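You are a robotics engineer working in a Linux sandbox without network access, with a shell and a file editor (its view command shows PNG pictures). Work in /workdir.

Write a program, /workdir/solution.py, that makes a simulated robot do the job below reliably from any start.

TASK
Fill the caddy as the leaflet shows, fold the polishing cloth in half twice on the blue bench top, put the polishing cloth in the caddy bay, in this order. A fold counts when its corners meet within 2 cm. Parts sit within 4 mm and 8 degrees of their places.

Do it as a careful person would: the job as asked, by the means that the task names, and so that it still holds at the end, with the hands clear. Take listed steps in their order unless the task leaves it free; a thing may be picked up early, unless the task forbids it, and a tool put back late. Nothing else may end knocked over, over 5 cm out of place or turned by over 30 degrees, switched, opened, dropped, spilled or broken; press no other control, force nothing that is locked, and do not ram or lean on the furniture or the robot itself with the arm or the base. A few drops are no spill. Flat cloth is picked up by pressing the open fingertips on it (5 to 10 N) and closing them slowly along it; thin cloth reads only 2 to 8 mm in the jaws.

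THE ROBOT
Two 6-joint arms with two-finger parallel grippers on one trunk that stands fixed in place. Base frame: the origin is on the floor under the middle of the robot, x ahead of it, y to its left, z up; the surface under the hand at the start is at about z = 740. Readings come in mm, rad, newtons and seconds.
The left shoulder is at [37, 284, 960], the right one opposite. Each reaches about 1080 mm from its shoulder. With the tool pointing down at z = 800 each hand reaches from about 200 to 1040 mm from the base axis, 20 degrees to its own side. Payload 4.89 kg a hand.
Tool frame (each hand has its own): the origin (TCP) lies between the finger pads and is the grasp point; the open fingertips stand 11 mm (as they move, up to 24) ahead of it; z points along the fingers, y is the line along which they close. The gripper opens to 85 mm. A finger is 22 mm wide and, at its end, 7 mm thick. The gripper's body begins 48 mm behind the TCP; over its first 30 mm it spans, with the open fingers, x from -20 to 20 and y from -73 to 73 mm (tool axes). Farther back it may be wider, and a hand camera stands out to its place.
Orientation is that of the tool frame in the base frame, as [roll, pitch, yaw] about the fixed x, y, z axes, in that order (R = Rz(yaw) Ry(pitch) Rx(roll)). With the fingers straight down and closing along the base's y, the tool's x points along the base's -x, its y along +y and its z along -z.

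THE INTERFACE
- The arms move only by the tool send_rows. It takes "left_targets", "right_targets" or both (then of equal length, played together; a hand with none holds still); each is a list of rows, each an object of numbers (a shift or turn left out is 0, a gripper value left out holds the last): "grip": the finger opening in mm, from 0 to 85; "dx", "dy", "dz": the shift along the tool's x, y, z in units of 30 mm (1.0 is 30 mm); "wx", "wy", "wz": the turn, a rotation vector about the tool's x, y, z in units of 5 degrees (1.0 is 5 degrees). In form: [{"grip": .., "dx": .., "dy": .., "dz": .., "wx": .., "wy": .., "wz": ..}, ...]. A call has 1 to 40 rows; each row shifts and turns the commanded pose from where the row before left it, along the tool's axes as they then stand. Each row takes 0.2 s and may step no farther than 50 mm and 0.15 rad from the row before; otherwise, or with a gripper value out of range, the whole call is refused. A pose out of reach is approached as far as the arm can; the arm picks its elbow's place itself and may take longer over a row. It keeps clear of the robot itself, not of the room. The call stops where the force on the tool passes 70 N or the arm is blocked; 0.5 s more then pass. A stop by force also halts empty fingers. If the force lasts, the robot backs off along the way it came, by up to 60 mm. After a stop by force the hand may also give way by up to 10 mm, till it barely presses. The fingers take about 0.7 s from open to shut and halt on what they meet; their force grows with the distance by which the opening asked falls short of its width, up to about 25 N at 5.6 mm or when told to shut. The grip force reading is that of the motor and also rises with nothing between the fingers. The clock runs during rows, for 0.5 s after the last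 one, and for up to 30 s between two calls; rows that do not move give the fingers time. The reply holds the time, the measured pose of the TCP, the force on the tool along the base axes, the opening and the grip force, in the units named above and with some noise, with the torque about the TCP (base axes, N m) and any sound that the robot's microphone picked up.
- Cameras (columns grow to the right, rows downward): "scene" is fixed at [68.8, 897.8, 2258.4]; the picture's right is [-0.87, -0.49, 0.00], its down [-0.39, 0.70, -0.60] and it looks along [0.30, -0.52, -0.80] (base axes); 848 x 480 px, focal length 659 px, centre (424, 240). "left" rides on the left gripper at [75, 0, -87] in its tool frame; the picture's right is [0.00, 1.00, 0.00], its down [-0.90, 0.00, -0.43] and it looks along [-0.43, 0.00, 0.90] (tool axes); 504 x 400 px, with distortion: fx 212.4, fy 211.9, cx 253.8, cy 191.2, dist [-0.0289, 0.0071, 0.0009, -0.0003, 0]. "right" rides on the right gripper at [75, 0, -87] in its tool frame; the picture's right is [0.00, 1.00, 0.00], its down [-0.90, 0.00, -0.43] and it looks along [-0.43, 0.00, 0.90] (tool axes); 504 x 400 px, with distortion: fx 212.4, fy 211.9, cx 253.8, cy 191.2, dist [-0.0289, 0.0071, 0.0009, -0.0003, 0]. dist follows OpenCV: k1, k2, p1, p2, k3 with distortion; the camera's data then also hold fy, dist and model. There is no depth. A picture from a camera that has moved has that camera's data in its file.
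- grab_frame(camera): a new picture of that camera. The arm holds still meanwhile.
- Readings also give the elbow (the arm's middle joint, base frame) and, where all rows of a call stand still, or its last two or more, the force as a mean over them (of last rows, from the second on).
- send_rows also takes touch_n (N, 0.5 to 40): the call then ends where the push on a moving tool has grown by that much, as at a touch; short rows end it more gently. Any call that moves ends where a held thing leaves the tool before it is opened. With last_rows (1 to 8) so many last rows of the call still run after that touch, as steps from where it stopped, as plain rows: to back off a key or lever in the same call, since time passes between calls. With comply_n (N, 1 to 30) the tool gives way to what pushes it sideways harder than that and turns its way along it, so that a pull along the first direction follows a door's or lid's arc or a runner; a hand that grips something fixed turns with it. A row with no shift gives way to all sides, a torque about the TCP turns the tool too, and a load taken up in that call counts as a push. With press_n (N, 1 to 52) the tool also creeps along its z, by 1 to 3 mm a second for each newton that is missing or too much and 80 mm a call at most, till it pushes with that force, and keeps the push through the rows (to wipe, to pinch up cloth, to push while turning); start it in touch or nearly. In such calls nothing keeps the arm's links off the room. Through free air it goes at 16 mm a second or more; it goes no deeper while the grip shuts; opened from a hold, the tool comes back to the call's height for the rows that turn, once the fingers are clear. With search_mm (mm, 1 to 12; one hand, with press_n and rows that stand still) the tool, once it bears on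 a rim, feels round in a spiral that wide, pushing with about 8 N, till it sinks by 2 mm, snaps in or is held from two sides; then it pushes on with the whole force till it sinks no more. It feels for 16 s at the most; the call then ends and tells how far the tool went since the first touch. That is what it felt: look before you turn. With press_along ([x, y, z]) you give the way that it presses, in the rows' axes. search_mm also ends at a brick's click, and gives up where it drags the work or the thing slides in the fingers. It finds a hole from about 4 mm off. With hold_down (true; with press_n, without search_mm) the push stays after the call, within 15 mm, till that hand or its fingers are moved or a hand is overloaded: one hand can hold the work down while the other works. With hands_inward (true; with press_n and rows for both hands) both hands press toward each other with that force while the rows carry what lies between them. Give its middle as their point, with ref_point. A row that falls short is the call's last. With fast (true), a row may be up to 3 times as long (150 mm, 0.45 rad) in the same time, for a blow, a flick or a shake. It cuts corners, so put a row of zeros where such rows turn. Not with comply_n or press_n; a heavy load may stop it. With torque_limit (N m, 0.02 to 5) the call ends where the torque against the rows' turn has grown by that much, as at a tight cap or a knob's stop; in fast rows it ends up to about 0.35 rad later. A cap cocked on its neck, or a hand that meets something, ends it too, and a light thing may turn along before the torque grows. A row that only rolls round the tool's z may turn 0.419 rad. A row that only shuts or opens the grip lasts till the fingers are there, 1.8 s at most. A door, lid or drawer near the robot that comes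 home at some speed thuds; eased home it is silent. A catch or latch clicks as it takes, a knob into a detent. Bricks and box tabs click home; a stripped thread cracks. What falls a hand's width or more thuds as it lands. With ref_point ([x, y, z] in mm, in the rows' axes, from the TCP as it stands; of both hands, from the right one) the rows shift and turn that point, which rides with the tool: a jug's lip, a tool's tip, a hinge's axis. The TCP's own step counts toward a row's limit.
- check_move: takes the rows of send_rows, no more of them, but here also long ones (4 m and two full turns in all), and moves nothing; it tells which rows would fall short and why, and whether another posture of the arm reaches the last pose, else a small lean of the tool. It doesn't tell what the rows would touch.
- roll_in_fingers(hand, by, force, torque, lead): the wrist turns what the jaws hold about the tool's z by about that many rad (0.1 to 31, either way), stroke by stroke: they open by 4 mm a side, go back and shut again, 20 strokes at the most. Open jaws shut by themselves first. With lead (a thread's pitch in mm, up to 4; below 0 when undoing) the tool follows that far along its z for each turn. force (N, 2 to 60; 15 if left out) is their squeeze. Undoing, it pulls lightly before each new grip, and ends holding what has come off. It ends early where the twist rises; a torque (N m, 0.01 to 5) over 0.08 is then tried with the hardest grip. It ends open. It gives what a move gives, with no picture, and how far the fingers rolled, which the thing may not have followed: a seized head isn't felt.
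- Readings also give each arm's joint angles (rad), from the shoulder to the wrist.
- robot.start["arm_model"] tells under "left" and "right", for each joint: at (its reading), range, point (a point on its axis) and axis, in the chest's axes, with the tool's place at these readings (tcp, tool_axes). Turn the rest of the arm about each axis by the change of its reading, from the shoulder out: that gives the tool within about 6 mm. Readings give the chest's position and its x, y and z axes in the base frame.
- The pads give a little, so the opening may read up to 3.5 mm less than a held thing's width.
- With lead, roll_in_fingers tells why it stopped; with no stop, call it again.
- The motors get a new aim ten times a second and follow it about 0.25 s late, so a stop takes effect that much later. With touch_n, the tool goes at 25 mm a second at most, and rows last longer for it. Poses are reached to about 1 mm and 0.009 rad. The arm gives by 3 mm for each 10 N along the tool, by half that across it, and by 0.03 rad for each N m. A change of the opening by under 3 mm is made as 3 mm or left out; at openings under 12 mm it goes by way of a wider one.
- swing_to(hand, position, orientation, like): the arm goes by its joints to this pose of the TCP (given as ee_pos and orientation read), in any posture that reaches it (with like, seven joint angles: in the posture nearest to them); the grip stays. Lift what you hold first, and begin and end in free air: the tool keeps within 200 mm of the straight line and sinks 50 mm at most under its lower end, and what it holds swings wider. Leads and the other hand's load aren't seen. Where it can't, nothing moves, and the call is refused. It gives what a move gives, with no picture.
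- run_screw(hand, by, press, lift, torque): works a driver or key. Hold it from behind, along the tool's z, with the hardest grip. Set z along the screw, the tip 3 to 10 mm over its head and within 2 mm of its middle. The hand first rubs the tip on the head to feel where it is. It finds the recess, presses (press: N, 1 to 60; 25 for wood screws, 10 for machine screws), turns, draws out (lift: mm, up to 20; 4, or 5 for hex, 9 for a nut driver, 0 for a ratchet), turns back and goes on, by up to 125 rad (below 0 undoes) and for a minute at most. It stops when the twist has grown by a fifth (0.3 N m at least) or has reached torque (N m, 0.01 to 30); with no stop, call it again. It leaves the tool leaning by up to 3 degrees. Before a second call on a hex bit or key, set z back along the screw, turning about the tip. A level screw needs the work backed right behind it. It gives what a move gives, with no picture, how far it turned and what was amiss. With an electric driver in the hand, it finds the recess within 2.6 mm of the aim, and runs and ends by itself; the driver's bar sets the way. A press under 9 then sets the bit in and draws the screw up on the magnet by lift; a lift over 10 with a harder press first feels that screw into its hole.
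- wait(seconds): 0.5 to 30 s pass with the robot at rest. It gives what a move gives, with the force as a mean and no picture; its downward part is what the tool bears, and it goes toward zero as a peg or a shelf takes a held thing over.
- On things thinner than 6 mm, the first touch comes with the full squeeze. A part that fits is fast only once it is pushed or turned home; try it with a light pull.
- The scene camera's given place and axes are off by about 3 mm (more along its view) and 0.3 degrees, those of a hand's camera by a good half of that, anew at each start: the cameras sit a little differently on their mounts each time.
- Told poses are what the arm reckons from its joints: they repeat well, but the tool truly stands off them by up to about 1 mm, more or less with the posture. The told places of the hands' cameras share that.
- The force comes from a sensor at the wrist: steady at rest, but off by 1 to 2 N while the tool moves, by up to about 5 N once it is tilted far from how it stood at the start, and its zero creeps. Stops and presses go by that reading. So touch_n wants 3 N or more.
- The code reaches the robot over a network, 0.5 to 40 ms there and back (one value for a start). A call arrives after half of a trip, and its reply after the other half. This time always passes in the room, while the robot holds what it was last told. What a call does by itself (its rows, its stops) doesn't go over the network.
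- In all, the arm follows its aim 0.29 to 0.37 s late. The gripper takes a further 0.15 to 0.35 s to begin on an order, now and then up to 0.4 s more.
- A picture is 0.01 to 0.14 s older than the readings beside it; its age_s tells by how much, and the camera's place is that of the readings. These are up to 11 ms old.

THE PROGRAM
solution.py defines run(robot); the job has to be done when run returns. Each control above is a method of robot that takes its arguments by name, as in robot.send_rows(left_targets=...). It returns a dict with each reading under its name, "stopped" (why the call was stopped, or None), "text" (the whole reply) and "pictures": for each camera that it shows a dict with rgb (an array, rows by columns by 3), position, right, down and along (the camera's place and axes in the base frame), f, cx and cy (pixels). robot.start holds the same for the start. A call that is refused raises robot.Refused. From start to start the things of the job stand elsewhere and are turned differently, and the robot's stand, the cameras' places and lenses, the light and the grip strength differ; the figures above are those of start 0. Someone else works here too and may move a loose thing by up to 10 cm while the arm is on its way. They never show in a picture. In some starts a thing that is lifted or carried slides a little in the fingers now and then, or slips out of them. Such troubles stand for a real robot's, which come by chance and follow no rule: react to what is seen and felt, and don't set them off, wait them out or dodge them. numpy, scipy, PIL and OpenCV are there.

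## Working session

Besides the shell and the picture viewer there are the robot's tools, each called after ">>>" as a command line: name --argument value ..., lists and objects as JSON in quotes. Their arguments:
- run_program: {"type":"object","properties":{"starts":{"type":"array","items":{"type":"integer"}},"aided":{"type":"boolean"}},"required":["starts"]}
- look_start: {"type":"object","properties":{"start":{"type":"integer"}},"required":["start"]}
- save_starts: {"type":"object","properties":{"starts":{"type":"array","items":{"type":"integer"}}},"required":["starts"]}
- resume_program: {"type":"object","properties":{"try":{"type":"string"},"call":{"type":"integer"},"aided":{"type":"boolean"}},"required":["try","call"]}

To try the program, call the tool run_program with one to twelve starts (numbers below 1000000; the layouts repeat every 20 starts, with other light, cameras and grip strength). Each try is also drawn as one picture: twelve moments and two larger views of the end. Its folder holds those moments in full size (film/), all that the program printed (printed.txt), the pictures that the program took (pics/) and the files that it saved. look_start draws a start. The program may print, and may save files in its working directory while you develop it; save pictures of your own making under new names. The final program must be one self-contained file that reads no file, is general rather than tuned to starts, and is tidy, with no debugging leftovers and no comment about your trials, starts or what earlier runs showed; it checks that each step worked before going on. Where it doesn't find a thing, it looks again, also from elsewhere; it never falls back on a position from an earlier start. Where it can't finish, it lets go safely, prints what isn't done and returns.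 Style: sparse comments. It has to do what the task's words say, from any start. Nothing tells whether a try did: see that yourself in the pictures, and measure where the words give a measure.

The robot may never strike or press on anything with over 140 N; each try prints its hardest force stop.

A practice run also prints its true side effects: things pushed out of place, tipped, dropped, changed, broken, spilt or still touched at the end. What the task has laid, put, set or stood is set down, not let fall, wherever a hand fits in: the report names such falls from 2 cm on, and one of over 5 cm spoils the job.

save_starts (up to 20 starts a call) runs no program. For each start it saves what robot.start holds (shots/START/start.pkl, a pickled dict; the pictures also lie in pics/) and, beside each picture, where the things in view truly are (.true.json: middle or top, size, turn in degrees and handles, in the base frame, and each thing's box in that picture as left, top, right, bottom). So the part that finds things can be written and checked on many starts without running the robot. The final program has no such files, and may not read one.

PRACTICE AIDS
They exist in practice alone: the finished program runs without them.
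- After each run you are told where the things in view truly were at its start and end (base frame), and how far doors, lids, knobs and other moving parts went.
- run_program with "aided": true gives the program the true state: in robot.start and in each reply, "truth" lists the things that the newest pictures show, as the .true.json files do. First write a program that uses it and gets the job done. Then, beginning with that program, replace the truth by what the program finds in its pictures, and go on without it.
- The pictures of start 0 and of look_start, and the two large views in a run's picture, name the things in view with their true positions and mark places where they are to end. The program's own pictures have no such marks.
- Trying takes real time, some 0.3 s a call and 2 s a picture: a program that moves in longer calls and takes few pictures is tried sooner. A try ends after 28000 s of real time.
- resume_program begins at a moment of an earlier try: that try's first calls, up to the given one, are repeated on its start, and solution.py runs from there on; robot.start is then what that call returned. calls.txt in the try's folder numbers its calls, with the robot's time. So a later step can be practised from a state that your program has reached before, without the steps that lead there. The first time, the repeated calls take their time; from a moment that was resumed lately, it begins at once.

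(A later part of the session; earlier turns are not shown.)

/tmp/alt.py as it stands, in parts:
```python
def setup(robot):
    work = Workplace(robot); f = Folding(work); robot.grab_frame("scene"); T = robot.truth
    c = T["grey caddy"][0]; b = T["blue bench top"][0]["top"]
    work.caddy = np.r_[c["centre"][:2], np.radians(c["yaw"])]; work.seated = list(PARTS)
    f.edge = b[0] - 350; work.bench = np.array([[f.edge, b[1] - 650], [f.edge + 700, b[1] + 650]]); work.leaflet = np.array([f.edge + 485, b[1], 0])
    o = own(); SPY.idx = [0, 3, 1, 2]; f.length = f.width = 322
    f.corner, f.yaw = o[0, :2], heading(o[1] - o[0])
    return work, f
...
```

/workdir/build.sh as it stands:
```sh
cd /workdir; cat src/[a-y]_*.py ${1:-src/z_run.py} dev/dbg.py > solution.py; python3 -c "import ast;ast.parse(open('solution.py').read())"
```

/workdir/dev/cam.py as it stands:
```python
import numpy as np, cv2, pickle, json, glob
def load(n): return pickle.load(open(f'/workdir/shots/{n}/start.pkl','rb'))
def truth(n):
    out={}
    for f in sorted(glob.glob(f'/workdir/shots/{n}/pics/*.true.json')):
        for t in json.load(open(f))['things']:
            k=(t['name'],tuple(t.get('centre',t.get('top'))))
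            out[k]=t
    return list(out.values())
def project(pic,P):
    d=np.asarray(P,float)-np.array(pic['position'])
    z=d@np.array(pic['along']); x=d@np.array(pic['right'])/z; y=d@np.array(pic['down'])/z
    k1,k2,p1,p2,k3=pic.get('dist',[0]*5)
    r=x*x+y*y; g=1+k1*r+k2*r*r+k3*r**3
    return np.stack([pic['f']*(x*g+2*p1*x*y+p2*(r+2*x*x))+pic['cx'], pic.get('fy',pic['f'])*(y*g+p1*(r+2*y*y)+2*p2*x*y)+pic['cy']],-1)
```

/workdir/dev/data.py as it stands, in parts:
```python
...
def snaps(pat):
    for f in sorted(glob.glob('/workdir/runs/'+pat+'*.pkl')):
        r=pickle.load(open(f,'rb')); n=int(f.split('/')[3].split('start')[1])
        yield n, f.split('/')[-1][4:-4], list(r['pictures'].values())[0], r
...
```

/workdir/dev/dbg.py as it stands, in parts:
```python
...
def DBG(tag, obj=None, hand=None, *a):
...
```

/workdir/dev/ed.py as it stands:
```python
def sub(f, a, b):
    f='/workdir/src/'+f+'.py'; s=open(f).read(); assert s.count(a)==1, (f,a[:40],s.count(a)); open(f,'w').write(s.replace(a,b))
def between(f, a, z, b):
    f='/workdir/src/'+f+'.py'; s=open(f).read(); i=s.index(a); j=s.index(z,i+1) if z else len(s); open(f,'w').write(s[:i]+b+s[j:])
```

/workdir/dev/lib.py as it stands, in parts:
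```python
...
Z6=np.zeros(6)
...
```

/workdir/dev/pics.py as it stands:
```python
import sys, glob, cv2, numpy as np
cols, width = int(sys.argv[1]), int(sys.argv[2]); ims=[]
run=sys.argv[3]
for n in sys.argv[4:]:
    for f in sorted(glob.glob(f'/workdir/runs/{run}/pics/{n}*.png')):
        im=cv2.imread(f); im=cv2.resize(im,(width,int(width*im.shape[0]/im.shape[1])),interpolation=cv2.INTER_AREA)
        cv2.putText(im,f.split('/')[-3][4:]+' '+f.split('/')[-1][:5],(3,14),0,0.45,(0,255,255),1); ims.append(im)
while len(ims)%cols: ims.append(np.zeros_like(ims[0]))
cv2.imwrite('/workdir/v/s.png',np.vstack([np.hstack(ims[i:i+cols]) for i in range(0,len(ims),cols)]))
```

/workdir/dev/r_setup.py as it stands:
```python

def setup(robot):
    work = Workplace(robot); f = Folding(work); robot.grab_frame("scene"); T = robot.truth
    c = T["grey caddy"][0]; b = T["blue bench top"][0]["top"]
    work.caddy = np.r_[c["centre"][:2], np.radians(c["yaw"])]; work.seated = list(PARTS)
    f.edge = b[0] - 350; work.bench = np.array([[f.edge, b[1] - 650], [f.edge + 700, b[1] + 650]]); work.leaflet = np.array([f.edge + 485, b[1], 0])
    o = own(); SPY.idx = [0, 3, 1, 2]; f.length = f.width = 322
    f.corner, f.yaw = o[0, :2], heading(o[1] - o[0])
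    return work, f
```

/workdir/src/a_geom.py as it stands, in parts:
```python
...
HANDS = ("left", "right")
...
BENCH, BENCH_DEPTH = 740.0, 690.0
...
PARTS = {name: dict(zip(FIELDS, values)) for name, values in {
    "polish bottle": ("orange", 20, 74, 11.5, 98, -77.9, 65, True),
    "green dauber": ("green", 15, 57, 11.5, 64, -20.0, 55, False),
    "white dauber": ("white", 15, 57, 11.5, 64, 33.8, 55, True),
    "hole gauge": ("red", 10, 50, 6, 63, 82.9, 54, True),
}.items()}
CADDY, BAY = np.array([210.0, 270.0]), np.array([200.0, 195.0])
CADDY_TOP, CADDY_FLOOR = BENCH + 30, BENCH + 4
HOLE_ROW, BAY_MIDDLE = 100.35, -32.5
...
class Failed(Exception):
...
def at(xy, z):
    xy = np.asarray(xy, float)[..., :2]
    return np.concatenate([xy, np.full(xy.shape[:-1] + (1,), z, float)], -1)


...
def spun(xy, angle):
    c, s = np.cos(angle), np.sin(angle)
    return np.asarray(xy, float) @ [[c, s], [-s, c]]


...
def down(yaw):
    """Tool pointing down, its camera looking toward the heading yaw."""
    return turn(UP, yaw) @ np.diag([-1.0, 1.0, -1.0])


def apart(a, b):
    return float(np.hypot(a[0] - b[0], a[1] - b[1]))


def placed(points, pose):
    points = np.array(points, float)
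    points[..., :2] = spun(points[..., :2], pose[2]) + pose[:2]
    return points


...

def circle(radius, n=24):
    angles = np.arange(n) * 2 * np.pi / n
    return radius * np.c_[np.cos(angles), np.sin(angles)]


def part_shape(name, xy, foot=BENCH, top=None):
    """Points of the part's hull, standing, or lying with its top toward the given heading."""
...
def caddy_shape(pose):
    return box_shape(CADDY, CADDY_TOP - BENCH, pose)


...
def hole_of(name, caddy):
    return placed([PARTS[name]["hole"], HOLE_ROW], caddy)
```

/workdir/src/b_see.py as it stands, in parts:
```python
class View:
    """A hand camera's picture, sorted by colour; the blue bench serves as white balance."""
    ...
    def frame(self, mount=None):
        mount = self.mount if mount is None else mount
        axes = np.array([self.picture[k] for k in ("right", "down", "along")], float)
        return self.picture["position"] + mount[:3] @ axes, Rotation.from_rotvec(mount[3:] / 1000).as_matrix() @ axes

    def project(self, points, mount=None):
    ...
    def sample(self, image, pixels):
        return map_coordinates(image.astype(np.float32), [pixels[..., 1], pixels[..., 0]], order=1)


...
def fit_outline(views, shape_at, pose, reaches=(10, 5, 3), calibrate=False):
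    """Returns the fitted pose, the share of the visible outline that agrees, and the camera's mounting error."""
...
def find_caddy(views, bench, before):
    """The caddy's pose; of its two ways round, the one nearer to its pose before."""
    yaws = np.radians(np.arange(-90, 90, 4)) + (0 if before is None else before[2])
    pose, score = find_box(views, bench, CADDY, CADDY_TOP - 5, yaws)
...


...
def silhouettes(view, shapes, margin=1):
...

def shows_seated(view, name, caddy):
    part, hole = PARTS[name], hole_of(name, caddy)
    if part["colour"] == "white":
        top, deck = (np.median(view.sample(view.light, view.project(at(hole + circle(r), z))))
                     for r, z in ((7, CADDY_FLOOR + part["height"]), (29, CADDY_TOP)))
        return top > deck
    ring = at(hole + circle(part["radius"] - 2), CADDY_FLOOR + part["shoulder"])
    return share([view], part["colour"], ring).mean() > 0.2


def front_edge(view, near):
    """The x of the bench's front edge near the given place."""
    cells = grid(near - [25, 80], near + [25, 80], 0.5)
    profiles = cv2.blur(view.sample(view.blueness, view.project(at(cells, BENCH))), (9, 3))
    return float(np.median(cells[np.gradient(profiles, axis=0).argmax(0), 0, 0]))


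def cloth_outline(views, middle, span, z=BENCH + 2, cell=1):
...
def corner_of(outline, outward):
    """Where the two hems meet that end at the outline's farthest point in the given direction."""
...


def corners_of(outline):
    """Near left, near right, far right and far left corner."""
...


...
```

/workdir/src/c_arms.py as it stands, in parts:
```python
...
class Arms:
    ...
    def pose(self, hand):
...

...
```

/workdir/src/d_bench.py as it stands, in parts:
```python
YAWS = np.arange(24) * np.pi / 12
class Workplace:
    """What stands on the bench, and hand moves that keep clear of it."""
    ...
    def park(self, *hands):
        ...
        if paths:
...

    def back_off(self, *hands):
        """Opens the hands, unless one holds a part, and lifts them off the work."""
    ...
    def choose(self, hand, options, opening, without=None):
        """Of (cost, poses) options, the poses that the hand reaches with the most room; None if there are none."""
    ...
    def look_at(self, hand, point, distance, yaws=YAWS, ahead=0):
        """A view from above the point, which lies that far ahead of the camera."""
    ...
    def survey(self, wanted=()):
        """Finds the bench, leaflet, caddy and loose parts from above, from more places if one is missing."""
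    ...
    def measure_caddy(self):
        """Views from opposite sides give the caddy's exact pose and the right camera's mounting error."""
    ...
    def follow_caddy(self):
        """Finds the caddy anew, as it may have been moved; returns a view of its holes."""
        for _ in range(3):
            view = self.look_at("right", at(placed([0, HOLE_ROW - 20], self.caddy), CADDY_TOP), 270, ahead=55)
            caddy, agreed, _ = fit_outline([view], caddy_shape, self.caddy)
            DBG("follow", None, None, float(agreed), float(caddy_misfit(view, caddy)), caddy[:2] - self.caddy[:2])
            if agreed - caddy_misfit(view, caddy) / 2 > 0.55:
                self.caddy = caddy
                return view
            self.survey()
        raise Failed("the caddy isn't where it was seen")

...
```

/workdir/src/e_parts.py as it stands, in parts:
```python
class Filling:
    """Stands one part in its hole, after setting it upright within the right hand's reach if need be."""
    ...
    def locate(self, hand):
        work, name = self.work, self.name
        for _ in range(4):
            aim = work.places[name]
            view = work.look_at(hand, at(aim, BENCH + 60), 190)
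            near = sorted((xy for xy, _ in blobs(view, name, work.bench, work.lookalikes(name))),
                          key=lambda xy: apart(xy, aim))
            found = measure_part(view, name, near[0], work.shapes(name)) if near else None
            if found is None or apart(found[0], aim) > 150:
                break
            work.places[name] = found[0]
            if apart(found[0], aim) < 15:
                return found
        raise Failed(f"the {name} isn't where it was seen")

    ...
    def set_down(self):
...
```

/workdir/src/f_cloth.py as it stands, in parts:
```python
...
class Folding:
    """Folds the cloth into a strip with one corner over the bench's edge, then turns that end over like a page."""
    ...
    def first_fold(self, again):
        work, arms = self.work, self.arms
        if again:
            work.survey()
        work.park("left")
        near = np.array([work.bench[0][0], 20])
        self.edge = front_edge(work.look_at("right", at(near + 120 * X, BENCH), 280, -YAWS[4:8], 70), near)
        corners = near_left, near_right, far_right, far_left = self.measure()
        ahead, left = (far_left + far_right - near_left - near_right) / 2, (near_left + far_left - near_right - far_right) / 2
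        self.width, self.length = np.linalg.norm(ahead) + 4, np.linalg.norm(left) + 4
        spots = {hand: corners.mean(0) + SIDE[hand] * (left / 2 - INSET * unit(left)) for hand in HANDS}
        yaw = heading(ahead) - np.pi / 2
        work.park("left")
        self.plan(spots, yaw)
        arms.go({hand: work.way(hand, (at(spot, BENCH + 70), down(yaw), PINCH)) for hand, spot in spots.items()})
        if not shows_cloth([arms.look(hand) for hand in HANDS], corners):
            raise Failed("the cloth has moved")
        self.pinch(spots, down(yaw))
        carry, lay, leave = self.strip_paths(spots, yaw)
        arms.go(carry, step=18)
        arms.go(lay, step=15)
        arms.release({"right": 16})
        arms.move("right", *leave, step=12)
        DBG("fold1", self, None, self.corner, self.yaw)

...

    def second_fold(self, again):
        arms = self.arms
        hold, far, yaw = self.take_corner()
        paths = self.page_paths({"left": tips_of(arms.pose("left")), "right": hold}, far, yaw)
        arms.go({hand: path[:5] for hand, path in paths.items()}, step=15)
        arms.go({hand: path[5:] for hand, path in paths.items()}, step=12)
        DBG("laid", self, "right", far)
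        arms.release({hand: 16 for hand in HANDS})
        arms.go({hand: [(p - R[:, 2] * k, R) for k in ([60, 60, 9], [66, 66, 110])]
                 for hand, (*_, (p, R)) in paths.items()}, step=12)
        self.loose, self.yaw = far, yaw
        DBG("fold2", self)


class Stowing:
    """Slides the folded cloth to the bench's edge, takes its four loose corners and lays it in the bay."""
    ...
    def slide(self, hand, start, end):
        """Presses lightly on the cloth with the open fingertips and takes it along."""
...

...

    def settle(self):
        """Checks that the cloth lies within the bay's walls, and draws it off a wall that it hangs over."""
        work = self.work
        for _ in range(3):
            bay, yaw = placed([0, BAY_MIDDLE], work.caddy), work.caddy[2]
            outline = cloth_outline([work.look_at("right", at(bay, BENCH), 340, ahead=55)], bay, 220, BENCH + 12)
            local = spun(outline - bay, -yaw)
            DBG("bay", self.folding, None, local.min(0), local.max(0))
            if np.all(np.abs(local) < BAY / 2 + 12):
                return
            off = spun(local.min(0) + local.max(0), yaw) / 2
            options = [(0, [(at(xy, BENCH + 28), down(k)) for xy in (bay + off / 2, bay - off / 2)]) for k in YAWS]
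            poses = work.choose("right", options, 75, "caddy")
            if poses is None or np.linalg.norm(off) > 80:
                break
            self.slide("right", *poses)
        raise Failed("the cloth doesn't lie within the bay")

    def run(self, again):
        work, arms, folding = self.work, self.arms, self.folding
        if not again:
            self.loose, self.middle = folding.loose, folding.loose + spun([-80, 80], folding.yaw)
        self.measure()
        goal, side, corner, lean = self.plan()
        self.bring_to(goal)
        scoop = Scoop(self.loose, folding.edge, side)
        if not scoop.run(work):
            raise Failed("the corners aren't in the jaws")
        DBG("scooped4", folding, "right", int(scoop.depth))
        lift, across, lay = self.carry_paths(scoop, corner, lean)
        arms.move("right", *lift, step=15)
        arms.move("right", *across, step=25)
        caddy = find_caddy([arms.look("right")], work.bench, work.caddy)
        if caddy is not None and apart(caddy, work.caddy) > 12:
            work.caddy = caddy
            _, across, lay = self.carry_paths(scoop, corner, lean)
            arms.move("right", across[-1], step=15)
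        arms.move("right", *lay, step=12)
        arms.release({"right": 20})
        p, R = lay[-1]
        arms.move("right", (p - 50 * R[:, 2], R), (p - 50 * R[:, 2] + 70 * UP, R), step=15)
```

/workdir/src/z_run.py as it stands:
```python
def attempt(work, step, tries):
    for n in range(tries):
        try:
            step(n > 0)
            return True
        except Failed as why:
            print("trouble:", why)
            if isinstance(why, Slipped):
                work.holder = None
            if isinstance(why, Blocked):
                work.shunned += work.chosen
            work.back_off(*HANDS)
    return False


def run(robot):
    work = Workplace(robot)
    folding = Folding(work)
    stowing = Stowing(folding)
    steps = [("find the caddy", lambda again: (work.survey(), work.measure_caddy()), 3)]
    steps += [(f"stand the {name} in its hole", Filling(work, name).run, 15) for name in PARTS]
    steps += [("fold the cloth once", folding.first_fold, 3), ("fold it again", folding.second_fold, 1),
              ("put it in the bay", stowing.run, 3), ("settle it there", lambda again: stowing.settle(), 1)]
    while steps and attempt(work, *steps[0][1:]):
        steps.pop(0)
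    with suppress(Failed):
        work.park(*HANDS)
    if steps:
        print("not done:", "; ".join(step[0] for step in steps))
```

View /workdir/v/s.png

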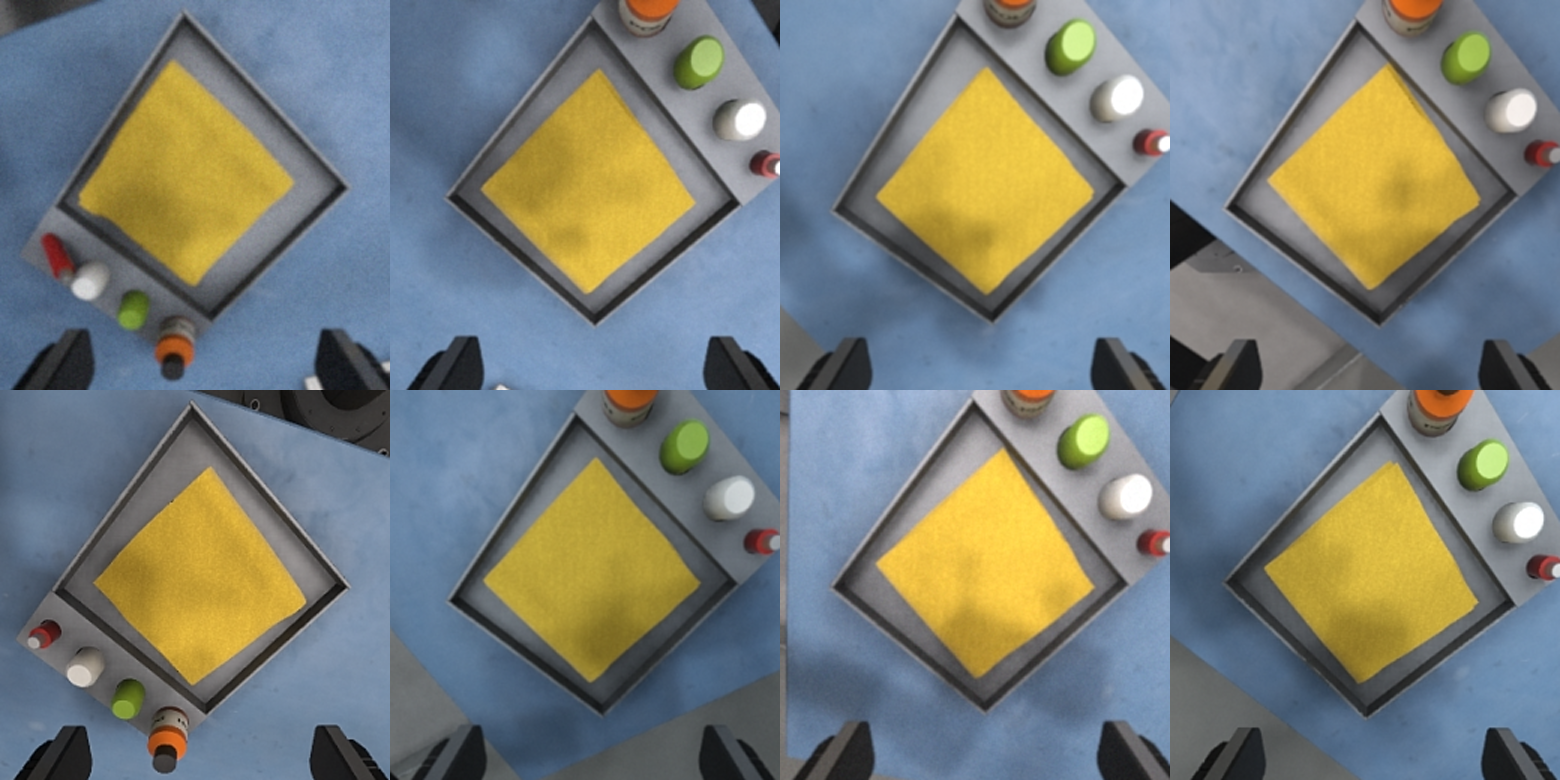

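```bash
cd /workdir && cat dev/lib.py && cat runs/044_start100/pics/203_right.json && python3 dev/pics.py 2 504 044_start100 185 196 203 208; tail -22 runs/044_start100/calls.txt | tr '\n' ';'
```

```text
import glob
from data import *
np.set_printoptions(precision=2,suppress=True,linewidth=200)
exec(''.join(open(f).read() for f in sorted(glob.glob('/workdir/src/[a-y]_*.py'))))
Z6=np.zeros(6)
def paint(v):
    im=v.picture['rgb'].copy()//3
    for k,c in dict(blue=(0,0,160),grey=(110,110,110),white=(255,255,255),red=(255,0,0),orange=(255,128,0),yellow=(200,200,0),green=(0,255,0)).items(): im[v.masks[k]]=c
    im[~v.clear]//=2
    return im
{"position": [552.9, -97.8, 1065.7], "right": [0.1829, 0.9831, 0.0005], "down": [0.889, -0.1656, 0.4267], "along": [0.4196, -0.0776, -0.9044], "f": 212.4, "cx": 253.8, "cy": 191.2, "fy": 211.9, "dist": [-0.0289, 0.0071, 0.0009, -0.0003, 0], "model": "radial", "age_s": 0.036}153 349.8 s grab_frame;154 349.9 s check_move;155 354.9 s send_rows;156 359.4 s send_rows;157 362.4 s send_rows;158 367.8 s send_rows;159 368.9 s send_rows;160 372.5 s send_rows;161 377.6 s send_rows;162 377.6 s grab_frame;163 381.7 s send_rows;164 384.5 s send_rows;165 389.6 s send_rows;166 394.4 s send_rows;167 400.0 s send_rows;168 400.0 s grab_frame;169 407.0 s send_rows;170 408.3 s send_rows;171 410.7 s send_rows;172 413.1 s send_rows;173 413.1 s grab_frame;174 416.6 s send_rows;
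```

View /workdir/v/s.png

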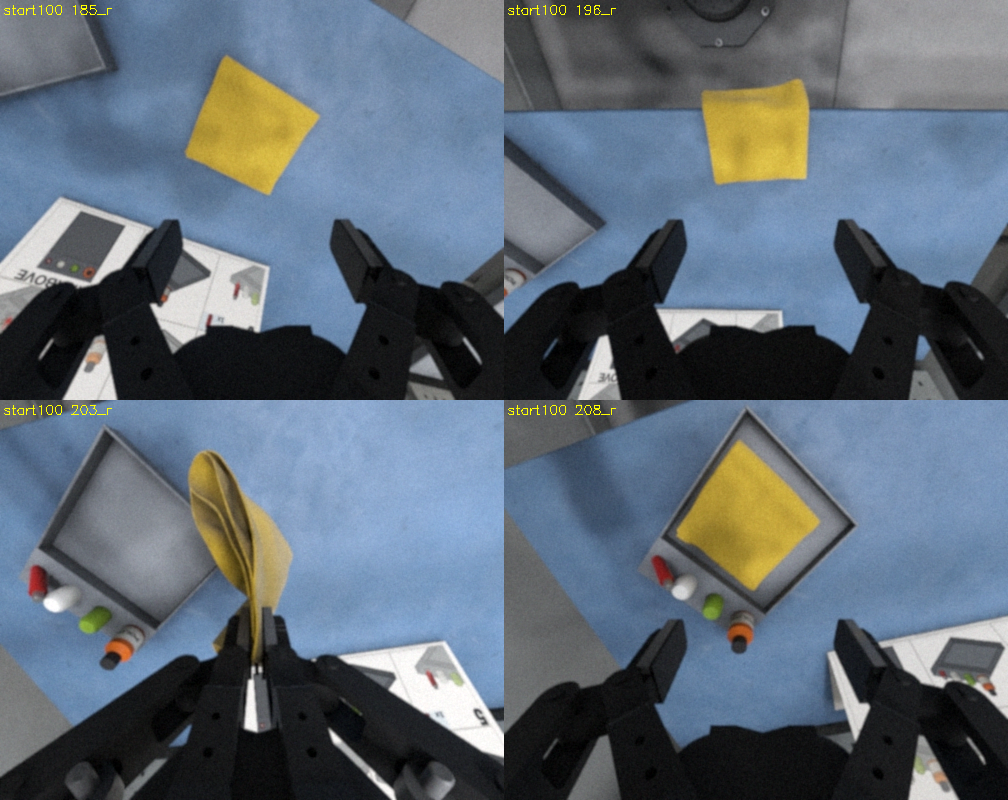

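```bash
cd /workdir && cat dev/data.py | head -40; cat >> dev/lib.py <<'E'
import json
def pic(f, opening=85):
    d=json.load(open(f[:-4]+'.json')); d['rgb']=cv2.imread(f)[...,::-1].copy(); d['position']=np.array(d['position']); return View(d,opening,Z6)
def pics(run, cam='right'): return sorted(glob.glob(f'/workdir/runs/{run}/pics/*_{cam}.png'))
E
cd dev; python3 - <<'E'
from lib import *
for s,e in ((100,420),(101,420),(103,420),(104,320),(105,320),(108,320),(110,370),(111,320)):
    fs=pics(f'044_start{s}'); v=pic(fs[-3]); o=cloth_outline([v],np.array([e+50,150.]),300,BENCH+5)
    c=corner_of(o,np.array([-1,-1.])); m,size,_=cv2.minAreaRect(np.float32(o))
    print(s, fs[-3][-13:], 'edge',front_edge(v,np.array([e,-30.]))-e,'overhang',e-c[0],c[1],size, corners_of(o).round().tolist())
E
```

```text
import numpy as np, cv2, pickle, json, glob, sys
sys.path.insert(0,'/workdir/dev')
from cam import *
def layout_truth(n):
    T=truth(n%20); g=lambda nm:[t for t in T if t['name']==nm]
    return dict(xe=g('blue bench top')[0]['top'][0]-350, by=g('blue bench top')[0]['top'][1], caddy=(*g('grey caddy')[0]['centre'][:2],np.radians(g('grey caddy')[0]['yaw'])),
      bottle=g('polish bottle')[0]['centre'][:2], gauge=g('hole gauge')[0]['centre'][:2], daubers=[t['centre'][:2] for t in g('felt dauber')],
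      cloth=np.array(g('polishing cloth')[0]['own_corners']), leaf=[(*t['centre'][:2],np.radians(t['yaw'])) for t in g('leaflet')])
def snaps(pat):
    for f in sorted(glob.glob('/workdir/runs/'+pat+'*.pkl')):
        r=pickle.load(open(f,'rb')); n=int(f.split('/')[3].split('start')[1])
        yield n, f.split('/')[-1][4:-4], list(r['pictures'].values())[0], r
def starts():
    for n in range(20):
        s=load(n)
        for h in ('left','right'): yield n,h,s['pictures'][h],s
def sheet(ims,cols,name='s'):
    H=max(i.shape[0] for i in ims); W=max(i.shape[1] for i in ims)
    ims=[cv2.copyMakeBorder(i,0,H-i.shape[0],0,W-i.shape[1],0) for i in ims]
    while len(ims)%cols: ims.append(ims[0]*0)
    cv2.imwrite(f'/workdir/v/{name}.png',np.vstack([np.hstack(ims[i:i+cols]) for i in range(0,len(ims),cols)])[:,:,::-1])
100 196_right.png edge -5.0 overhang 27.7958984375 74.58306884765625 (152.4156036376953, 158.0008544921875) [[373.0, 220.0], [392.0, 74.0], [537.0, 85.0], [527.0, 238.0]]
101 155_right.png edge -3.5 overhang 25.373870849609375 70.26094055175781 (156.23074340820312, 157.99478149414062) [[378.0, 217.0], [394.0, 70.0], [542.0, 80.0], [535.0, 234.0]]
103 169_right.png edge -0.5 overhang 22.7344970703125 73.74876403808594 (155.10299682617188, 159.53834533691406) [[380.0, 223.0], [397.0, 74.0], [545.0, 86.0], [535.0, 241.0]]
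104 189_right.png edge -0.5 overhang 26.02154541015625 70.78475952148438 (154.23663330078125, 156.3841552734375) [[279.0, 215.0], [293.0, 70.0], [444.0, 81.0], [434.0, 236.0]]
105 155_right.png edge 1.0 overhang 22.37884521484375 71.57327270507812 (156.01060485839844, 159.42630004882812) [[279.0, 221.0], [298.0, 71.0], [447.0, 86.0], [436.0, 242.0]]
108 154_right.png edge 1.0 overhang 23.925872802734375 71.87982940673828 (152.85292053222656, 159.60716247558594) [[283.0, 220.0], [296.0, 72.0], [445.0, 89.0], [436.0, 242.0]]
110 166_right.png edge -2.0 overhang 26.3907470703125 71.00589752197266 (155.69786071777344, 160.1588134765625) [[327.0, 223.0], [344.0, 71.0], [493.0, 85.0], [484.0, 241.0]]
111 166_right.png edge -0.5 overhang 26.97320556640625 69.3122329711914 (154.56939697265625, 158.7581329345703) [[277.0, 215.0], [293.0, 69.0], [444.0, 82.0], [428.0, 237.0]]
```

```bash
cd /workdir/dev; python3 - <<'E'
from lib import *
C={100:(615,-309,-146,420),101:(596,-242,90,420),103:(635,-290,20,420),104:(506,-253,-87,320),105:(504,-254,-118,320),108:(572,-442,-70,320),110:(582,-380,-29,370),111:(559,-467,-4,320)}
for s,c in C.items():
    cad=np.array([c[0],c[1],np.radians(c[2])]); fs=pics(f'044_start{s}')
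    bay=placed([0,BAY_MIDDLE],cad); o=spun(cloth_outline([pic(fs[-1])],bay,220,BENCH+10)-bay,-cad[2])
    v=pic(fs[-2],5); f=find_caddy([v],np.array([[c[3],-650],[c[3]+690,650]]),cad)
    print(s,o.min(0).round(),o.max(0).round(), None if f is None else (f-cad)*[1,1,57.3], spun(v.frame()[0][:2]-bay,-cad[2]).round())
E
```

```text
100 [-63. -79.] [98. 86.] [-2.4   3.79  0.52] [ -67. -177.]
101 [-89. -82.] [77. 83.] [-1.21 -2.96  0.02] [-177.  -70.]
103 [-78. -82.] [92. 90.] [ 0.48 -0.02  0.2 ] [-174.  -69.]
104 [-86. -81.] [90. 96.] [-3.11 -1.07  0.01] [-177.  -76.]
105 [-95. -80.] [80. 93.] [ 2.85  1.02 -0.37] [ -74. -174.]
108 [-89. -83.] [84. 90.] [ 0.33 -0.97 -0.83] [-178.  -68.]
110 [-87. -79.] [ 89. 100.] [1.5  2.2  0.24] [-171.  -70.]
111 [-87. -82.] [84. 89.] [-0.51 -0.59  0.27] [-180.  -72.]
```

```bash
cd /workdir/runs; for d in 03*_start* 04[0-3]*_start*; do if grep -q "\] bay" $d/printed.txt 2>/dev/null; then echo "$d $(grep 'stow plan' $d/printed.txt | sed 's/.*plan//' | tr '\n' ' ') $(grep 'scooped4' $d/printed.txt | sed 's/.*scooped4//') $(grep '\] bay' $d/printed.txt | sed 's/.*bay//; s/a\[.*z\[/z[/')"; fi; done
```

```text
030_start26  0.79 0.50 70.00 1    37 o3.1 jaw [[2,-1,-32],[-59,-54,49],[-10,1,-28],[-3,1,-14]]  [ -99.6 -168.3] [81.3 72.3] z[31,17,7,5] S 273 top 796.0
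030_start27  0.79 0.50 95.00 1    38 o4.6 jaw [[-4,-1,-29],[-5,-3,-26],[-10,0,-30],[-3,1,-18]]  [-100.8  -88.7] [82.  88.2] z[10,14,6,5] S 16 top 761.0
030_start53  0.79 0.50 70.00 1    36 o4.4 jaw [[-8,1,-34],[-10,-1,-31],[-9,2,-29],[-5,2,-9]]  [-87.8 -88.7] [82.6 80.1] z[8,11,6,5] S 14 top 763.0
031_start20  0.79 0.50 70.00 -1    39 o4.4 jaw [[2,1,-28],[4,1,-27],[9,0,-30],[2,-2,-22]]  [-91.2 -81.5] [78.  85.4] z[8,11,7,5] S 11 top 761.0
031_start22  0.79 0.50 45.00 1    36 o4.1 jaw [[2,-1,-30],[7,-1,-17],[-11,0,-29],[-9,1,-20]]  [-86.1 -87. ] [80.5 82.2] z[8,12,7,5] S 25 top 765.0
031_start26  0.79 0.50 70.00 1    32 o4.0 jaw [[-4,0,-29],[-8,-1,-24],[-10,1,-26],[-5,1,-12]]  [-82.2 -91.2] [82.2 77.2] z[8,12,7,5] S 12 top 761.0
031_start32  0.79 0.50 95.00 1    33 o4.4 jaw [[-9,0,-29],[-13,-1,-25],[-13,2,-27],[-6,2,-17]]  [-97.3 -86.2] [82.8 94.2] z[8,11,7,5] S 10 top 760.0
031_start39  0.79 0.50 145.00 -1    36 o4.6 jaw [[5,0,-33],[0,1,-23],[10,-2,-30],[7,-2,-18]]  [-87.7 -80.8] [80.7 87.5] z[8,12,7,5] S 15 top 761.0
031_start41  0.79 0.50 70.00 1    28 o4.4 jaw [[-8,0,-28],[-5,-1,-24],[-12,2,-25],[-6,1,-14]]  [-95.8 -82.7] [85.2 98.4] z[8,13,7,5] S 12 top 760.0
036_start43  0.79 0.50 70.00 1    23 o3.6 jaw [[-2,1,-27],[-9,1,-10],[-7,1,-2],[1,-1,-26]]  [-84.5 -83.2] [83.9 85.4] z[5,7,5,10] S 20 top 762.0
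036_start44  0.79 0.50 70.00 1    25 o5.6 jaw [[-2,1,-37],[-13,0,-21],[-9,1,-15],[-9,-2,-37]]  [-79.6 -77.4] [90.5 99.4] z[5,7,5,12] S 18 top 764.0
036_start45  0.79 0.50 70.00 -1    19 o4.7 jaw [[2,-1,-34],[13,-2,-20],[9,-2,-10],[10,1,-41]]  [-82.9 -74.8] [ 97.  103.2] z[8,7,5,11] S 17 top 763.0
036_start48  0.79 0.50 70.00 1    18 o5.2 jaw [[-5,0,-28],[-13,1,-20],[-9,2,-13],[-9,-1,-30]]  [-80.7 -80.7] [86.9 90.3] z[8,6,5,12] S 14 top 760.0
036_start50  0.79 0.50 70.00 1    19 o4.9 jaw [[-4,0,-32],[-15,0,-20],[-13,1,-14],[-5,-2,-35]]  [-77.3 -78.8] [89.5 90.1] z[7,6,5,12] S 18 top 762.0
036_start51  0.79 0.50 70.00 1    24 o5.2 jaw [[0,2,-34],[-9,2,-16],[-5,2,-9],[-1,-2,-36]]  [-74.  -82.6] [98.4 87.7] z[5,6,5,11] S 20 top 763.0
036_start54  0.79 0.50 70.00 1    22 o4.5 jaw [[-2,1,-41],[-15,1,-29],[-11,1,-19],[-7,-2,-46]]  [-73.9 -72.9] [ 96.2 101.4] z[8,7,5,12] S 15 top 762.0
037_start42  0.79 0.50 70.00 1    24 o5.2 jaw [[-11,1,-48],[-13,-1,-50],[-11,1,-37],[-5,2,-30]]  [-69.  -72.8] [106.  100.8] z[8,14,6,5] S 13 top 762.0
037_start47  0.79 0.50 120.00 1    24 o5.7 jaw [[-7,0,-34],[-8,-1,-37],[-6,1,-31],[0,2,-26]]  [-83.3 -72.4] [ 88.2 100.3] z[8,10,7,5] S 5 top 759.0
037_start49  0.79 0.50 70.00 1    31 o5.6 jaw [[-6,-2,-40],[5,-1,-35],[7,1,-23],[12,2,-15]]  [-82.5 -81.7] [103.3  88.6] z[17,12,7,5] S 23 top 774.0
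037_start55  0.79 0.50 70.00 -1    27 o3.9 jaw [[5,0,-42],[7,2,-43],[6,-1,-35],[-1,-2,-28]]  [-74.4 -69.5] [93.1 99.4] z[8,11,6,5] S 9 top 759.0
037_start56  0.79 0.50 70.00 1    27 o4.5 jaw [[-3,-1,-33],[-5,-2,-33],[-11,0,-29],[-6,1,-22]]  [-83.8 -77.4] [ 88.6 100.3] z[9,12,6,5] S 9 top 760.0
037_start57  0.79 0.50 70.00 1    32 o4.4 jaw [[-4,0,-35],[-6,-1,-36],[-3,1,-30],[3,2,-24]]  [-86.4 -76.2] [83.2 96.4] z[8,10,7,5] S 7 top 760.0
037_start58  0.79 0.50 70.00 1    26 o6.0 jaw [[-4,-2,-32],[-3,-3,-30],[-6,1,-29],[1,1,-23]]  [-82.1 -74.2] [89.7 99.6] z[8,10,7,5] S 9 top 760.0
037_start59  0.79 0.50 145.00 -1    30 o5.5 jaw [[3,0,-40],[5,2,-42],[0,-1,-36],[-6,-2,-31]]  [-79.5 -66.8] [ 88.5 101.2] z[7,10,6,5] S 13 top 760.0
043_start42  0.79 0.50 70.00 1    25 o5.2 jaw [[-5,1,-39],[-11,-1,-42],[-7,1,-32],[0,2,-29]]  [-83.3 -82.1] [85.2 85.2] z[8,10,6,5] S 10 top 760.0
043_start46  0.79 0.50 70.00 1    26 o5.9 jaw [[-4,-1,-33],[-7,-2,-37],[2,1,-23],[5,2,-16]]  [-84.7 -81.9] [79.4 82.1] z[8,10,7,5] S 12 top 760.0
043_start47  0.79 0.50 120.00 1    27 o3.9 jaw [[-3,0,-42],[-8,-1,-45],[-3,1,-36],[4,2,-28]]  [-80.7 -74.7] [86.8 90.7] z[8,11,6,5] S 9 top 760.0
043_start49  0.79 0.50 70.00 1    24 o4.0 jaw [[-3,0,-37],[-12,0,-42],[-16,0,-28],[-12,1,-19]]  [-80.4 -88.2] [87.2 82.8] z[6,10,7,5] S 15 top 762.0
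043_start52  0.79 0.50 120.00 1    27 o4.3 jaw [[-2,0,-37],[-7,-2,-40],[2,0,-30],[5,2,-25]]  [-88.1 -78.3] [82.7 87.3] z[8,12,6,5] S 10 top 760.0
043_start59  0.79 0.50 145.00 -1    29 o4.0 jaw [[5,0,-39],[7,1,-40],[2,-1,-32],[-3,-2,-26]]  [-90.6 -78.4] [81.1 86.8] z[6,10,6,5] S 14 top 760.0
```

```bash
cd /workdir/runs; grep -o "left the tool @[0-9]* [lr]\[[-0-9,]*\]" 03*_start*/printed.txt 04*_start*/printed.txt | sed 's/.printed.txt:left the tool//' | tr '\n' ';'; echo; grep -h "trouble" 029*/printed.txt 028*/printed.txt | cut -c1-80 | sort | uniq -c; cat 044_start104/calls.txt | sed -n 14,60p | tr '\n' ';' | sed 's/send_rows//g; s/grab_frame/G/g'
```

```text
030_start20 @20 r[821,-224,925];030_start32 @83 r[692,-192,910];030_start32 @132 r[577,-280,1100];031_start22 @20 r[819,-155,925];031_start22 @64 r[640,-324,924];031_start32 @34 l[716,126,924];036_start49 @97 r[688,-406,925];037_start42 @46 r[617,-159,885];037_start58 @71 r[472,280,923];043_start52 @84 r[672,-190,885];
      1 trouble: stopped in row 13 (right hand): the held thing left the tool; the comma
      2 trouble: stopped in row 5 (right hand): the held thing left the tool; the comman
      1 trouble: stopped in row 6 (right hand): the held thing left the tool; the comman
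      4 trouble: the bay is out of reach
      4 trouble: the caddy isn't where it was seen
14 25.3 s ;15 25.3 s G;16 27.3 s ;17 27.3 s G;18 31.0 s ;19 33.1 s ;20 35.2 s ;21 36.1 s ;22 37.4 s ;23 40.4 s ;24 40.4 s G;25 44.7 s ;26 44.7 s G;27 44.8 s G;28 47.9 s ;29 47.9 s G;30 48.0 s G;31 52.1 s ;32 55.4 s ;33 55.4 s G;34 57.5 s ;35 57.5 s G;36 61.2 s ;37 63.3 s ;38 67.4 s ;39 67.4 s G;40 69.8 s ;41 69.8 s G;42 72.1 s ;43 77.3 s ;44 78.8 s ;45 80.4 s ;46 82.8 s ;47 82.8 s G;48 87.3 s ;49 90.4 s ;50 90.4 s G;51 92.4 s ;52 92.4 s G;53 95.1 s ;54 96.5 s ;55 101.4 s ;56 104.5 s ;57 105.7 s ;58 107.4 s ;59 112.1 s ;60 116.4 s ;
```

```bash
cd /workdir/dev; cat > t10.py <<'E'
from lib import *
import sys
def feats(view,name,caddy):
    part,hole=PARTS[name],hole_of(name,caddy)
    shape=part_shape(name,hole,CADDY_FLOOR); shape[:,2]=np.maximum(shape[:,2],CADDY_TOP)
    if part['colour']=='white':
        top,deck=(np.median(view.sample(view.light, view.project(at(hole + circle(r), z)))) for r, z in ((7, CADDY_FLOOR + part["height"]), (29, CADDY_TOP)))
        rim=view.sample(view.light,view.project(at(hole+circle(7),CADDY_FLOOR+part['height'])))
        return top/deck, rim.min()/deck
    m=view.masks[part['colour']]; a,b,c=(silhouettes(view,[shape],k) for k in (1,9,50))
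    return (m&b).sum()/a.sum(), (m&c&~b).sum()/a.sum()
out={}; ims=[]
for d in sorted(glob.glob('/workdir/runs/03[0167]_start*')+glob.glob('/workdir/runs/043_start*')):
    S=list(snaps(d[14:]+'/snap'))
    if len(S)<20: continue
    for kind,(n,tag,p,r) in (('empty',S[4]),('full',S[-1])):
        if 'right' not in tag or not r.get('known'): continue
        c=r['known']['grey caddy'][0]; cad=np.r_[c['centre'][:2],np.radians(c['yaw'])]; v=View(p,85,Z6)
        if apart(v.frame()[0],cad)>120: continue
        cad,ag,_=fit_outline([v],caddy_shape,cad)
        for name in PARTS:
            q=v.project(at(hole_of(name,cad),CADDY_FLOOR+PARTS[name]['height']))
            if v.sample(v.clear,q[None]+np.array([[0,-12],[0,12]])).min()>0.9: out.setdefault((name,kind),[]).append(feats(v,name,cad))
for k in sorted(out):
    a=np.array(out[k]); print(k,len(a),np.percentile(a[:,0],[0,10,50,90,100]),np.percentile(a[:,1],[0,10,50,90,100]))
E
python3 t10.py
```

```text
('green dauber', 'empty') 36 [0. 0. 0. 0. 0.] [0. 0. 0. 0. 0.]
('green dauber', 'full') 28 [0.85 0.87 0.92 0.95 0.96] [0. 0. 0. 0. 0.]
('hole gauge', 'empty') 28 [0. 0. 0. 0. 0.] [0.   0.   0.   0.01 0.03]
('hole gauge', 'full') 30 [0.46 0.52 0.64 0.67 0.69] [0. 0. 0. 0. 0.]
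('polish bottle', 'empty') 8 [0. 0. 0. 0. 0.] [0. 0. 0. 0. 0.]
('polish bottle', 'full') 7 [0.35 0.35 0.35 0.37 0.37] [0. 0. 0. 0. 0.]
('white dauber', 'empty') 36 [0.7  0.76 0.84 0.92 0.98] [0.17 0.19 0.24 0.29 0.37]
('white dauber', 'full') 30 [1.41 1.49 1.74 1.89 1.94] [1.4  1.49 1.72 1.84 1.92]
```

```bash
cd /workdir && python3 - <<'E'
exec(open('dev/ed.py').read())
between('b_see', 'def shows_seated(', 'def front_edge', '''def shows_seated(view, name, caddy):
    """Whether a slanting view shows the part upright in its hole."""
    part, hole = PARTS[name], hole_of(name, caddy)
    if part["colour"] == "white":
        top, deck = (view.sample(view.light, view.project(at(hole + circle(r), z)))
                     for r, z in ((6, CADDY_FLOOR + part["height"]), (29, CADDY_TOP)))
        return top.min() > np.median(deck)
    shape = np.maximum(part_shape(name, hole, CADDY_FLOOR), [-np.inf, -np.inf, CADDY_TOP])
    own, close, around = (silhouettes(view, [shape], margin) for margin in (1, 9, 50))
    colour = view.masks[part["colour"]]
    return (colour & close).sum() > 0.15 * own.sum() > (colour & around & ~close).sum()


''')
sub('d_bench', '''            view = self.look_at("right", at(placed([0, HOLE_ROW - 20], self.caddy), CADDY_TOP), 270, ahead=55)
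''', '''            view = self.look_at("right", at(self.caddy, CADDY_TOP), 280, self.caddy[2] + YAWS[::12], 40)
''')
E
cd dev; python3 - <<'E'
from lib import *
cad=np.array([615,-309,np.radians(-146)])
for n in ('095','112','116','127','136','143','208'):
    v=pic(f'/workdir/runs/044_start100/pics/{n}_right.png'); c,ag,_=fit_outline([v],caddy_shape,cad); print(n,[bool(shows_seated(v,k,c)) for k in PARTS])
# where do the parts fall in the new view
R=down(0); p=at([0,0],CADDY_TOP)-R@[75-40,0,280-87]
d=json.load(open('/workdir/runs/044_start100/pics/203_right.json')); d['rgb']=v.picture['rgb']; d['position']=p+R@[75,0,-87]; d['right']=R@[0,1,0]; d['down']=R@[-.904,0,-.427]; d['along']=R@[-.427,0,.904]
w=View(d,85,Z6)
for yaw in (0,np.pi):
    for k in PARTS:
        q=w.project(part_shape(k,hole_of(k,[0,0,yaw]),CADDY_FLOOR)); print(k,q.min(0).round(),q.max(0).round())
    print(w.project(caddy_shape([0,0,yaw])).round().tolist())
print(191+0.125*212)
E
```

```text
095 [True, True, True, False]
112 [True, True, True, True]
116 [True, True, True, True]
127 [True, True, True, False]
136 [False, True, True, False]
143 [True, True, True, False]
208 [True, True, True, False]
polish bottle [318.  22.] [389.  77.]
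green dauber [317.  96.] [358. 126.]
white dauber [312. 137.] [349. 170.]
hole gauge [312. 173.] [336. 201.]
[[143.0, 34.0], [170.0, 190.0], [337.0, 190.0], [365.0, 34.0], [129.0, 28.0], [163.0, 199.0], [344.0, 199.0], [378.0, 28.0]]
polish bottle [155. 163.] [202. 216.]
green dauber [157. 127.] [194. 160.]
white dauber [147.  83.] [189. 113.]
hole gauge [144.  35.] [181.  64.]
[[337.0, 190.0], [365.0, 34.0], [143.0, 34.0], [170.0, 190.0], [344.0, 199.0], [378.0, 28.0], [129.0, 28.0], [163.0, 199.0]]
217.5
```

```bash
cd /workdir && python3 - <<'E'
exec(open('dev/ed.py').read())
sub('b_see','for margin in (1, 9, 50))','for margin in (1, 12, 50))')
E
cd dev; python3 - <<'E'
from lib import *
cad=np.array([615,-309,np.radians(-146)]); ims=[]
for n in ('112','127','143'):
    v=pic(f'/workdir/runs/044_start100/pics/{n}_right.png'); c,ag,_=fit_outline([v],caddy_shape,cad); name='hole gauge'
    shape = np.maximum(part_shape(name, hole_of(name,c), CADDY_FLOOR), [-np.inf, -np.inf, CADDY_TOP])
    own, close, around = (silhouettes(v, [shape], margin) for margin in (1, 12, 50)); m=v.masks['red']
    print(n,c-cad,ag,(m&close).sum()/own.sum(),(m&around&~close).sum()/own.sum())
E
```

```text
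112 [ 0.96 -4.73  0.03] 0.9380165289256198 0.3712574850299401 0.0
127 [-6.11 -5.    0.03] 0.9137931034482759 0.9827586206896551 0.2222222222222222
143 [-3.79  0.47  0.01] 0.9338842975206612 1.1700223713646531 0.5615212527964206
```

```bash
cd /workdir && python3 - <<'E'
exec(open('dev/ed.py').read())
sub('b_see','''    return (colour & close).sum() > 0.15 * own.sum() > (colour & around & ~close).sum()
''','''    return (colour & close).sum() > 0.15 * own.sum() and (colour & around & ~close).sum() < 0.3 * own.sum()
''')
sub('a_geom','''def circle(radius''','''def within(points, size, pose):
    return bool(np.all(np.abs(spun(points - pose[:2], -pose[2])) < size / 2))


def circle(radius''')
sub('e_parts','''            work.places[name] = found[0]
            if apart''','''            if within(found[0], CADDY, work.caddy):
                raise Failed(f"the {name} lies loose in the caddy")
            work.places[name] = found[0]
            if apart''')
between('z_run','def attempt(',None,'''def attempt(work, step, tries):
    troubles = 0
    while troubles < tries:
        try:
            step(troubles > 0)
            return True
        except Failed as why:
            print("trouble:", why)
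            troubles += 0.3 if isinstance(why, Slipped) and work.holder else 1
            if isinstance(why, Slipped):
                work.holder = None
            if isinstance(why, Blocked):
                work.shunned += work.chosen
            work.back_off(*HANDS)
    return False


def run(robot):
    work = Workplace(robot)
    fillings, folding = [Filling(work, name) for name in PARTS], Folding(work)
    stowing = Stowing(folding)
    steps = [("find the caddy", lambda again: (work.survey(), work.measure_caddy()), 3)]
    steps += [(f"stand the {filling.name} in its hole", filling.run, 7) for filling in fillings]
    steps += [("fold the cloth once", folding.first_fold, 4), ("fold it again", lambda again: folding.second_fold(), 1),
              ("put it in the bay", stowing.run, 3), ("settle it there", lambda again: stowing.settle(), 1)]
    while steps and attempt(work, *steps[0][1:]):
        steps.pop(0)
    with suppress(Failed):
        if work.holder:
            fillings[len(work.seated)].set_down()
    with suppress(Failed):
        work.park(*HANDS)
    if steps:
        print("not done:", "; ".join(step[0] for step in steps))
''')
sub('f_cloth','def second_fold(self, again):','def second_fold(self):')
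sub('f_cloth','''        spots = {hand: corners.mean(0)''','''        if abs(self.width - self.length) > 40:
            raise Failed("the cloth doesn't lie open")
        spots = {hand: corners.mean(0)''')
between('f_cloth','    def settle(','    def run(self, again):','''    def settle(self):
        """Checks that the cloth lies within the bay, and draws it off a wall that it touches."""
        work = self.work
        for nudges in range(3):
            view = work.look_at("right", at(placed([0, BAY_MIDDLE], work.caddy), BENCH), 340, ahead=55)
            caddy, agreed, _ = fit_outline([view], caddy_shape, work.caddy)
            work.caddy = caddy if agreed > 0.6 else work.caddy
            bay = np.r_[placed([0, BAY_MIDDLE], work.caddy), work.caddy[2]]
            outline = cloth_outline([view], bay, 220, BENCH + 12)
            DBG("bay", self.folding, None, spun(outline - bay[:2], -bay[2]).min(0), spun(outline - bay[:2], -bay[2]).max(0))
            off = np.array(cv2.minAreaRect(np.float32(outline))[0]) - bay[:2]
            if within(outline, BAY - 10, bay) or not 8 < np.linalg.norm(off) < 80 or nudges == 2:
                break
            options = [(0, [(at(bay[:2] + s * off, BENCH + 28), down(k)) for s in (0.5, -0.5)]) for k in YAWS]
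            poses = work.choose("right", options, 75, "caddy")
            if poses:
                self.slide("right", *poses)
        if not within(outline, BAY + 24, bay):
            raise Failed("the cloth doesn't lie within the bay")

''')
E
cat > dev/r_settle.py <<'E'
def run(robot):
    work, f = setup(robot)
    s = Stowing(f)
    attempt(work, lambda again: s.settle(), 1)
    work.park("right")
E
cat dev/r_setup.py dev/r_settle.py > /tmp/alt.py; sh build.sh /tmp/alt.py
```

```text
(no output)
```

>>> resume_program --try "044_start100" --call 171 --aided true

```text
start 100: the program crashed; ended at 411 s after 1 calls; force stops 0; side effects: none; picture: runs/045_start100/film.png
truly, at the start (base frame, mm): grey caddy middle [621.0, -315.0, 755.0], turned -143.0 degrees; polish bottle middle [828.0, -213.0, 789.0], turned -179.0 degrees; felt dauber middle [581.0, 395.0, 772.0], turned 178.0 degrees; felt dauber middle [684.0, 240.0, 772.0], turned -124.0 degrees; hole gauge middle [882.0, -277.0, 771.0], turned 75.0 degrees; polishing cloth middle [644.0, 53.0, 741.0], its own corners [[527.0, 245.0, 741.0], [455.0, -65.0, 741.0], [761.0, -134.0, 741.0], [834.0, 170.0, 742.0]], 99% lying open; blue bench top top [770.0, 0.0, 740.0], turned 90.0 degrees; caddy bay top [601.0, -289.0, 744.0], turned 37.0 degrees
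truly, at the end (base frame, mm): grey caddy middle [615.0, -309.0, 755.0], turned -146.0 degrees; polish bottle middle [735.0, -348.0, 793.0], turned 155.0 degrees; felt dauber middle [688.0, -380.0, 776.0], turned -147.0 degrees; felt dauber middle [644.0, -410.0, 776.0], turned -89.0 degrees; hole gauge middle [614.0, -430.0, 790.0], turned 35.0 degrees; polishing cloth middle [586.0, -300.0, 749.0], its own corners [[572.0, -399.0, 765.0], [571.0, -388.0, 750.0], [577.0, -388.0, 745.0], [565.0, -395.0, 767.0]], 26% lying open; blue bench top top [770.0, 0.0, 740.0], turned 90.0 degrees; caddy bay top [596.0, -283.0, 744.0], turned 34.0 degrees
Traceback (most recent call last):
  File "solution.py", line 1285, in run
    _run(SPY)
    ~~~~^^^^^
  File "solution.py", line 1223, in run
    attempt(work, lambda again: s.settle(), 1)
    ^^^^^^^
NameError: name 'attempt' is not defined
```

```bash
cd /workdir && cat > build.sh <<'E'
cd /workdir; cat src/*.py dev/r_setup.py $1 dev/dbg.py > solution.py; python3 -c "import ast;ast.parse(open('solution.py').read())"
E
sh build.sh dev/r_settle.py
```

```text
(no output)
```

>>> resume_program --try "044_start100" --call 171 --aided true

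```text
start 100: the program ran to its end; ended at 426 s after 10 calls; force stops 0; side effects: none; picture: runs/046_start100/film.png
truly, at the start (base frame, mm): grey caddy middle [621.0, -315.0, 755.0], turned -143.0 degrees; polish bottle middle [828.0, -213.0, 789.0], turned -179.0 degrees; felt dauber middle [581.0, 395.0, 772.0], turned 178.0 degrees; felt dauber middle [684.0, 240.0, 772.0], turned -124.0 degrees; hole gauge middle [882.0, -277.0, 771.0], turned 75.0 degrees; polishing cloth middle [644.0, 53.0, 741.0], its own corners [[527.0, 245.0, 741.0], [455.0, -65.0, 741.0], [761.0, -134.0, 741.0], [834.0, 170.0, 742.0]], 99% lying open; blue bench top top [770.0, 0.0, 740.0], turned 90.0 degrees; caddy bay top [601.0, -289.0, 744.0], turned 37.0 degrees
truly, at the end (base frame, mm): grey caddy middle [615.0, -309.0, 755.0], turned -146.0 degrees; polish bottle middle [735.0, -348.0, 793.0], turned 155.0 degrees; felt dauber middle [688.0, -380.0, 776.0], turned -147.0 degrees; felt dauber middle [644.0, -410.0, 776.0], turned -89.0 degrees; hole gauge middle [614.0, -430.0, 790.0], turned 35.0 degrees; polishing cloth middle [595.0, -285.0, 747.0], its own corners [[579.0, -388.0, 748.0], [573.0, -385.0, 746.0], [573.0, -383.0, 745.0], [572.0, -384.0, 749.0]], 27% lying open; blue bench top top [770.0, 0.0, 740.0], turned 90.0 degrees; caddy bay top [596.0, -283.0, 744.0], turned 34.0 degrees
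[3] bay [-64.1 -74. ] [96.6 88.6] a[-11,-6,0,0] b[3,10,3,-3] z[25,27,10,5] S 26 top 770.0
[9] bay [-80.2 -82.5] [80.5 77.7] a[-5,0,-1,1] b[-6,1,0,0] z[8,9,6,5] S 8 top 760.0
```

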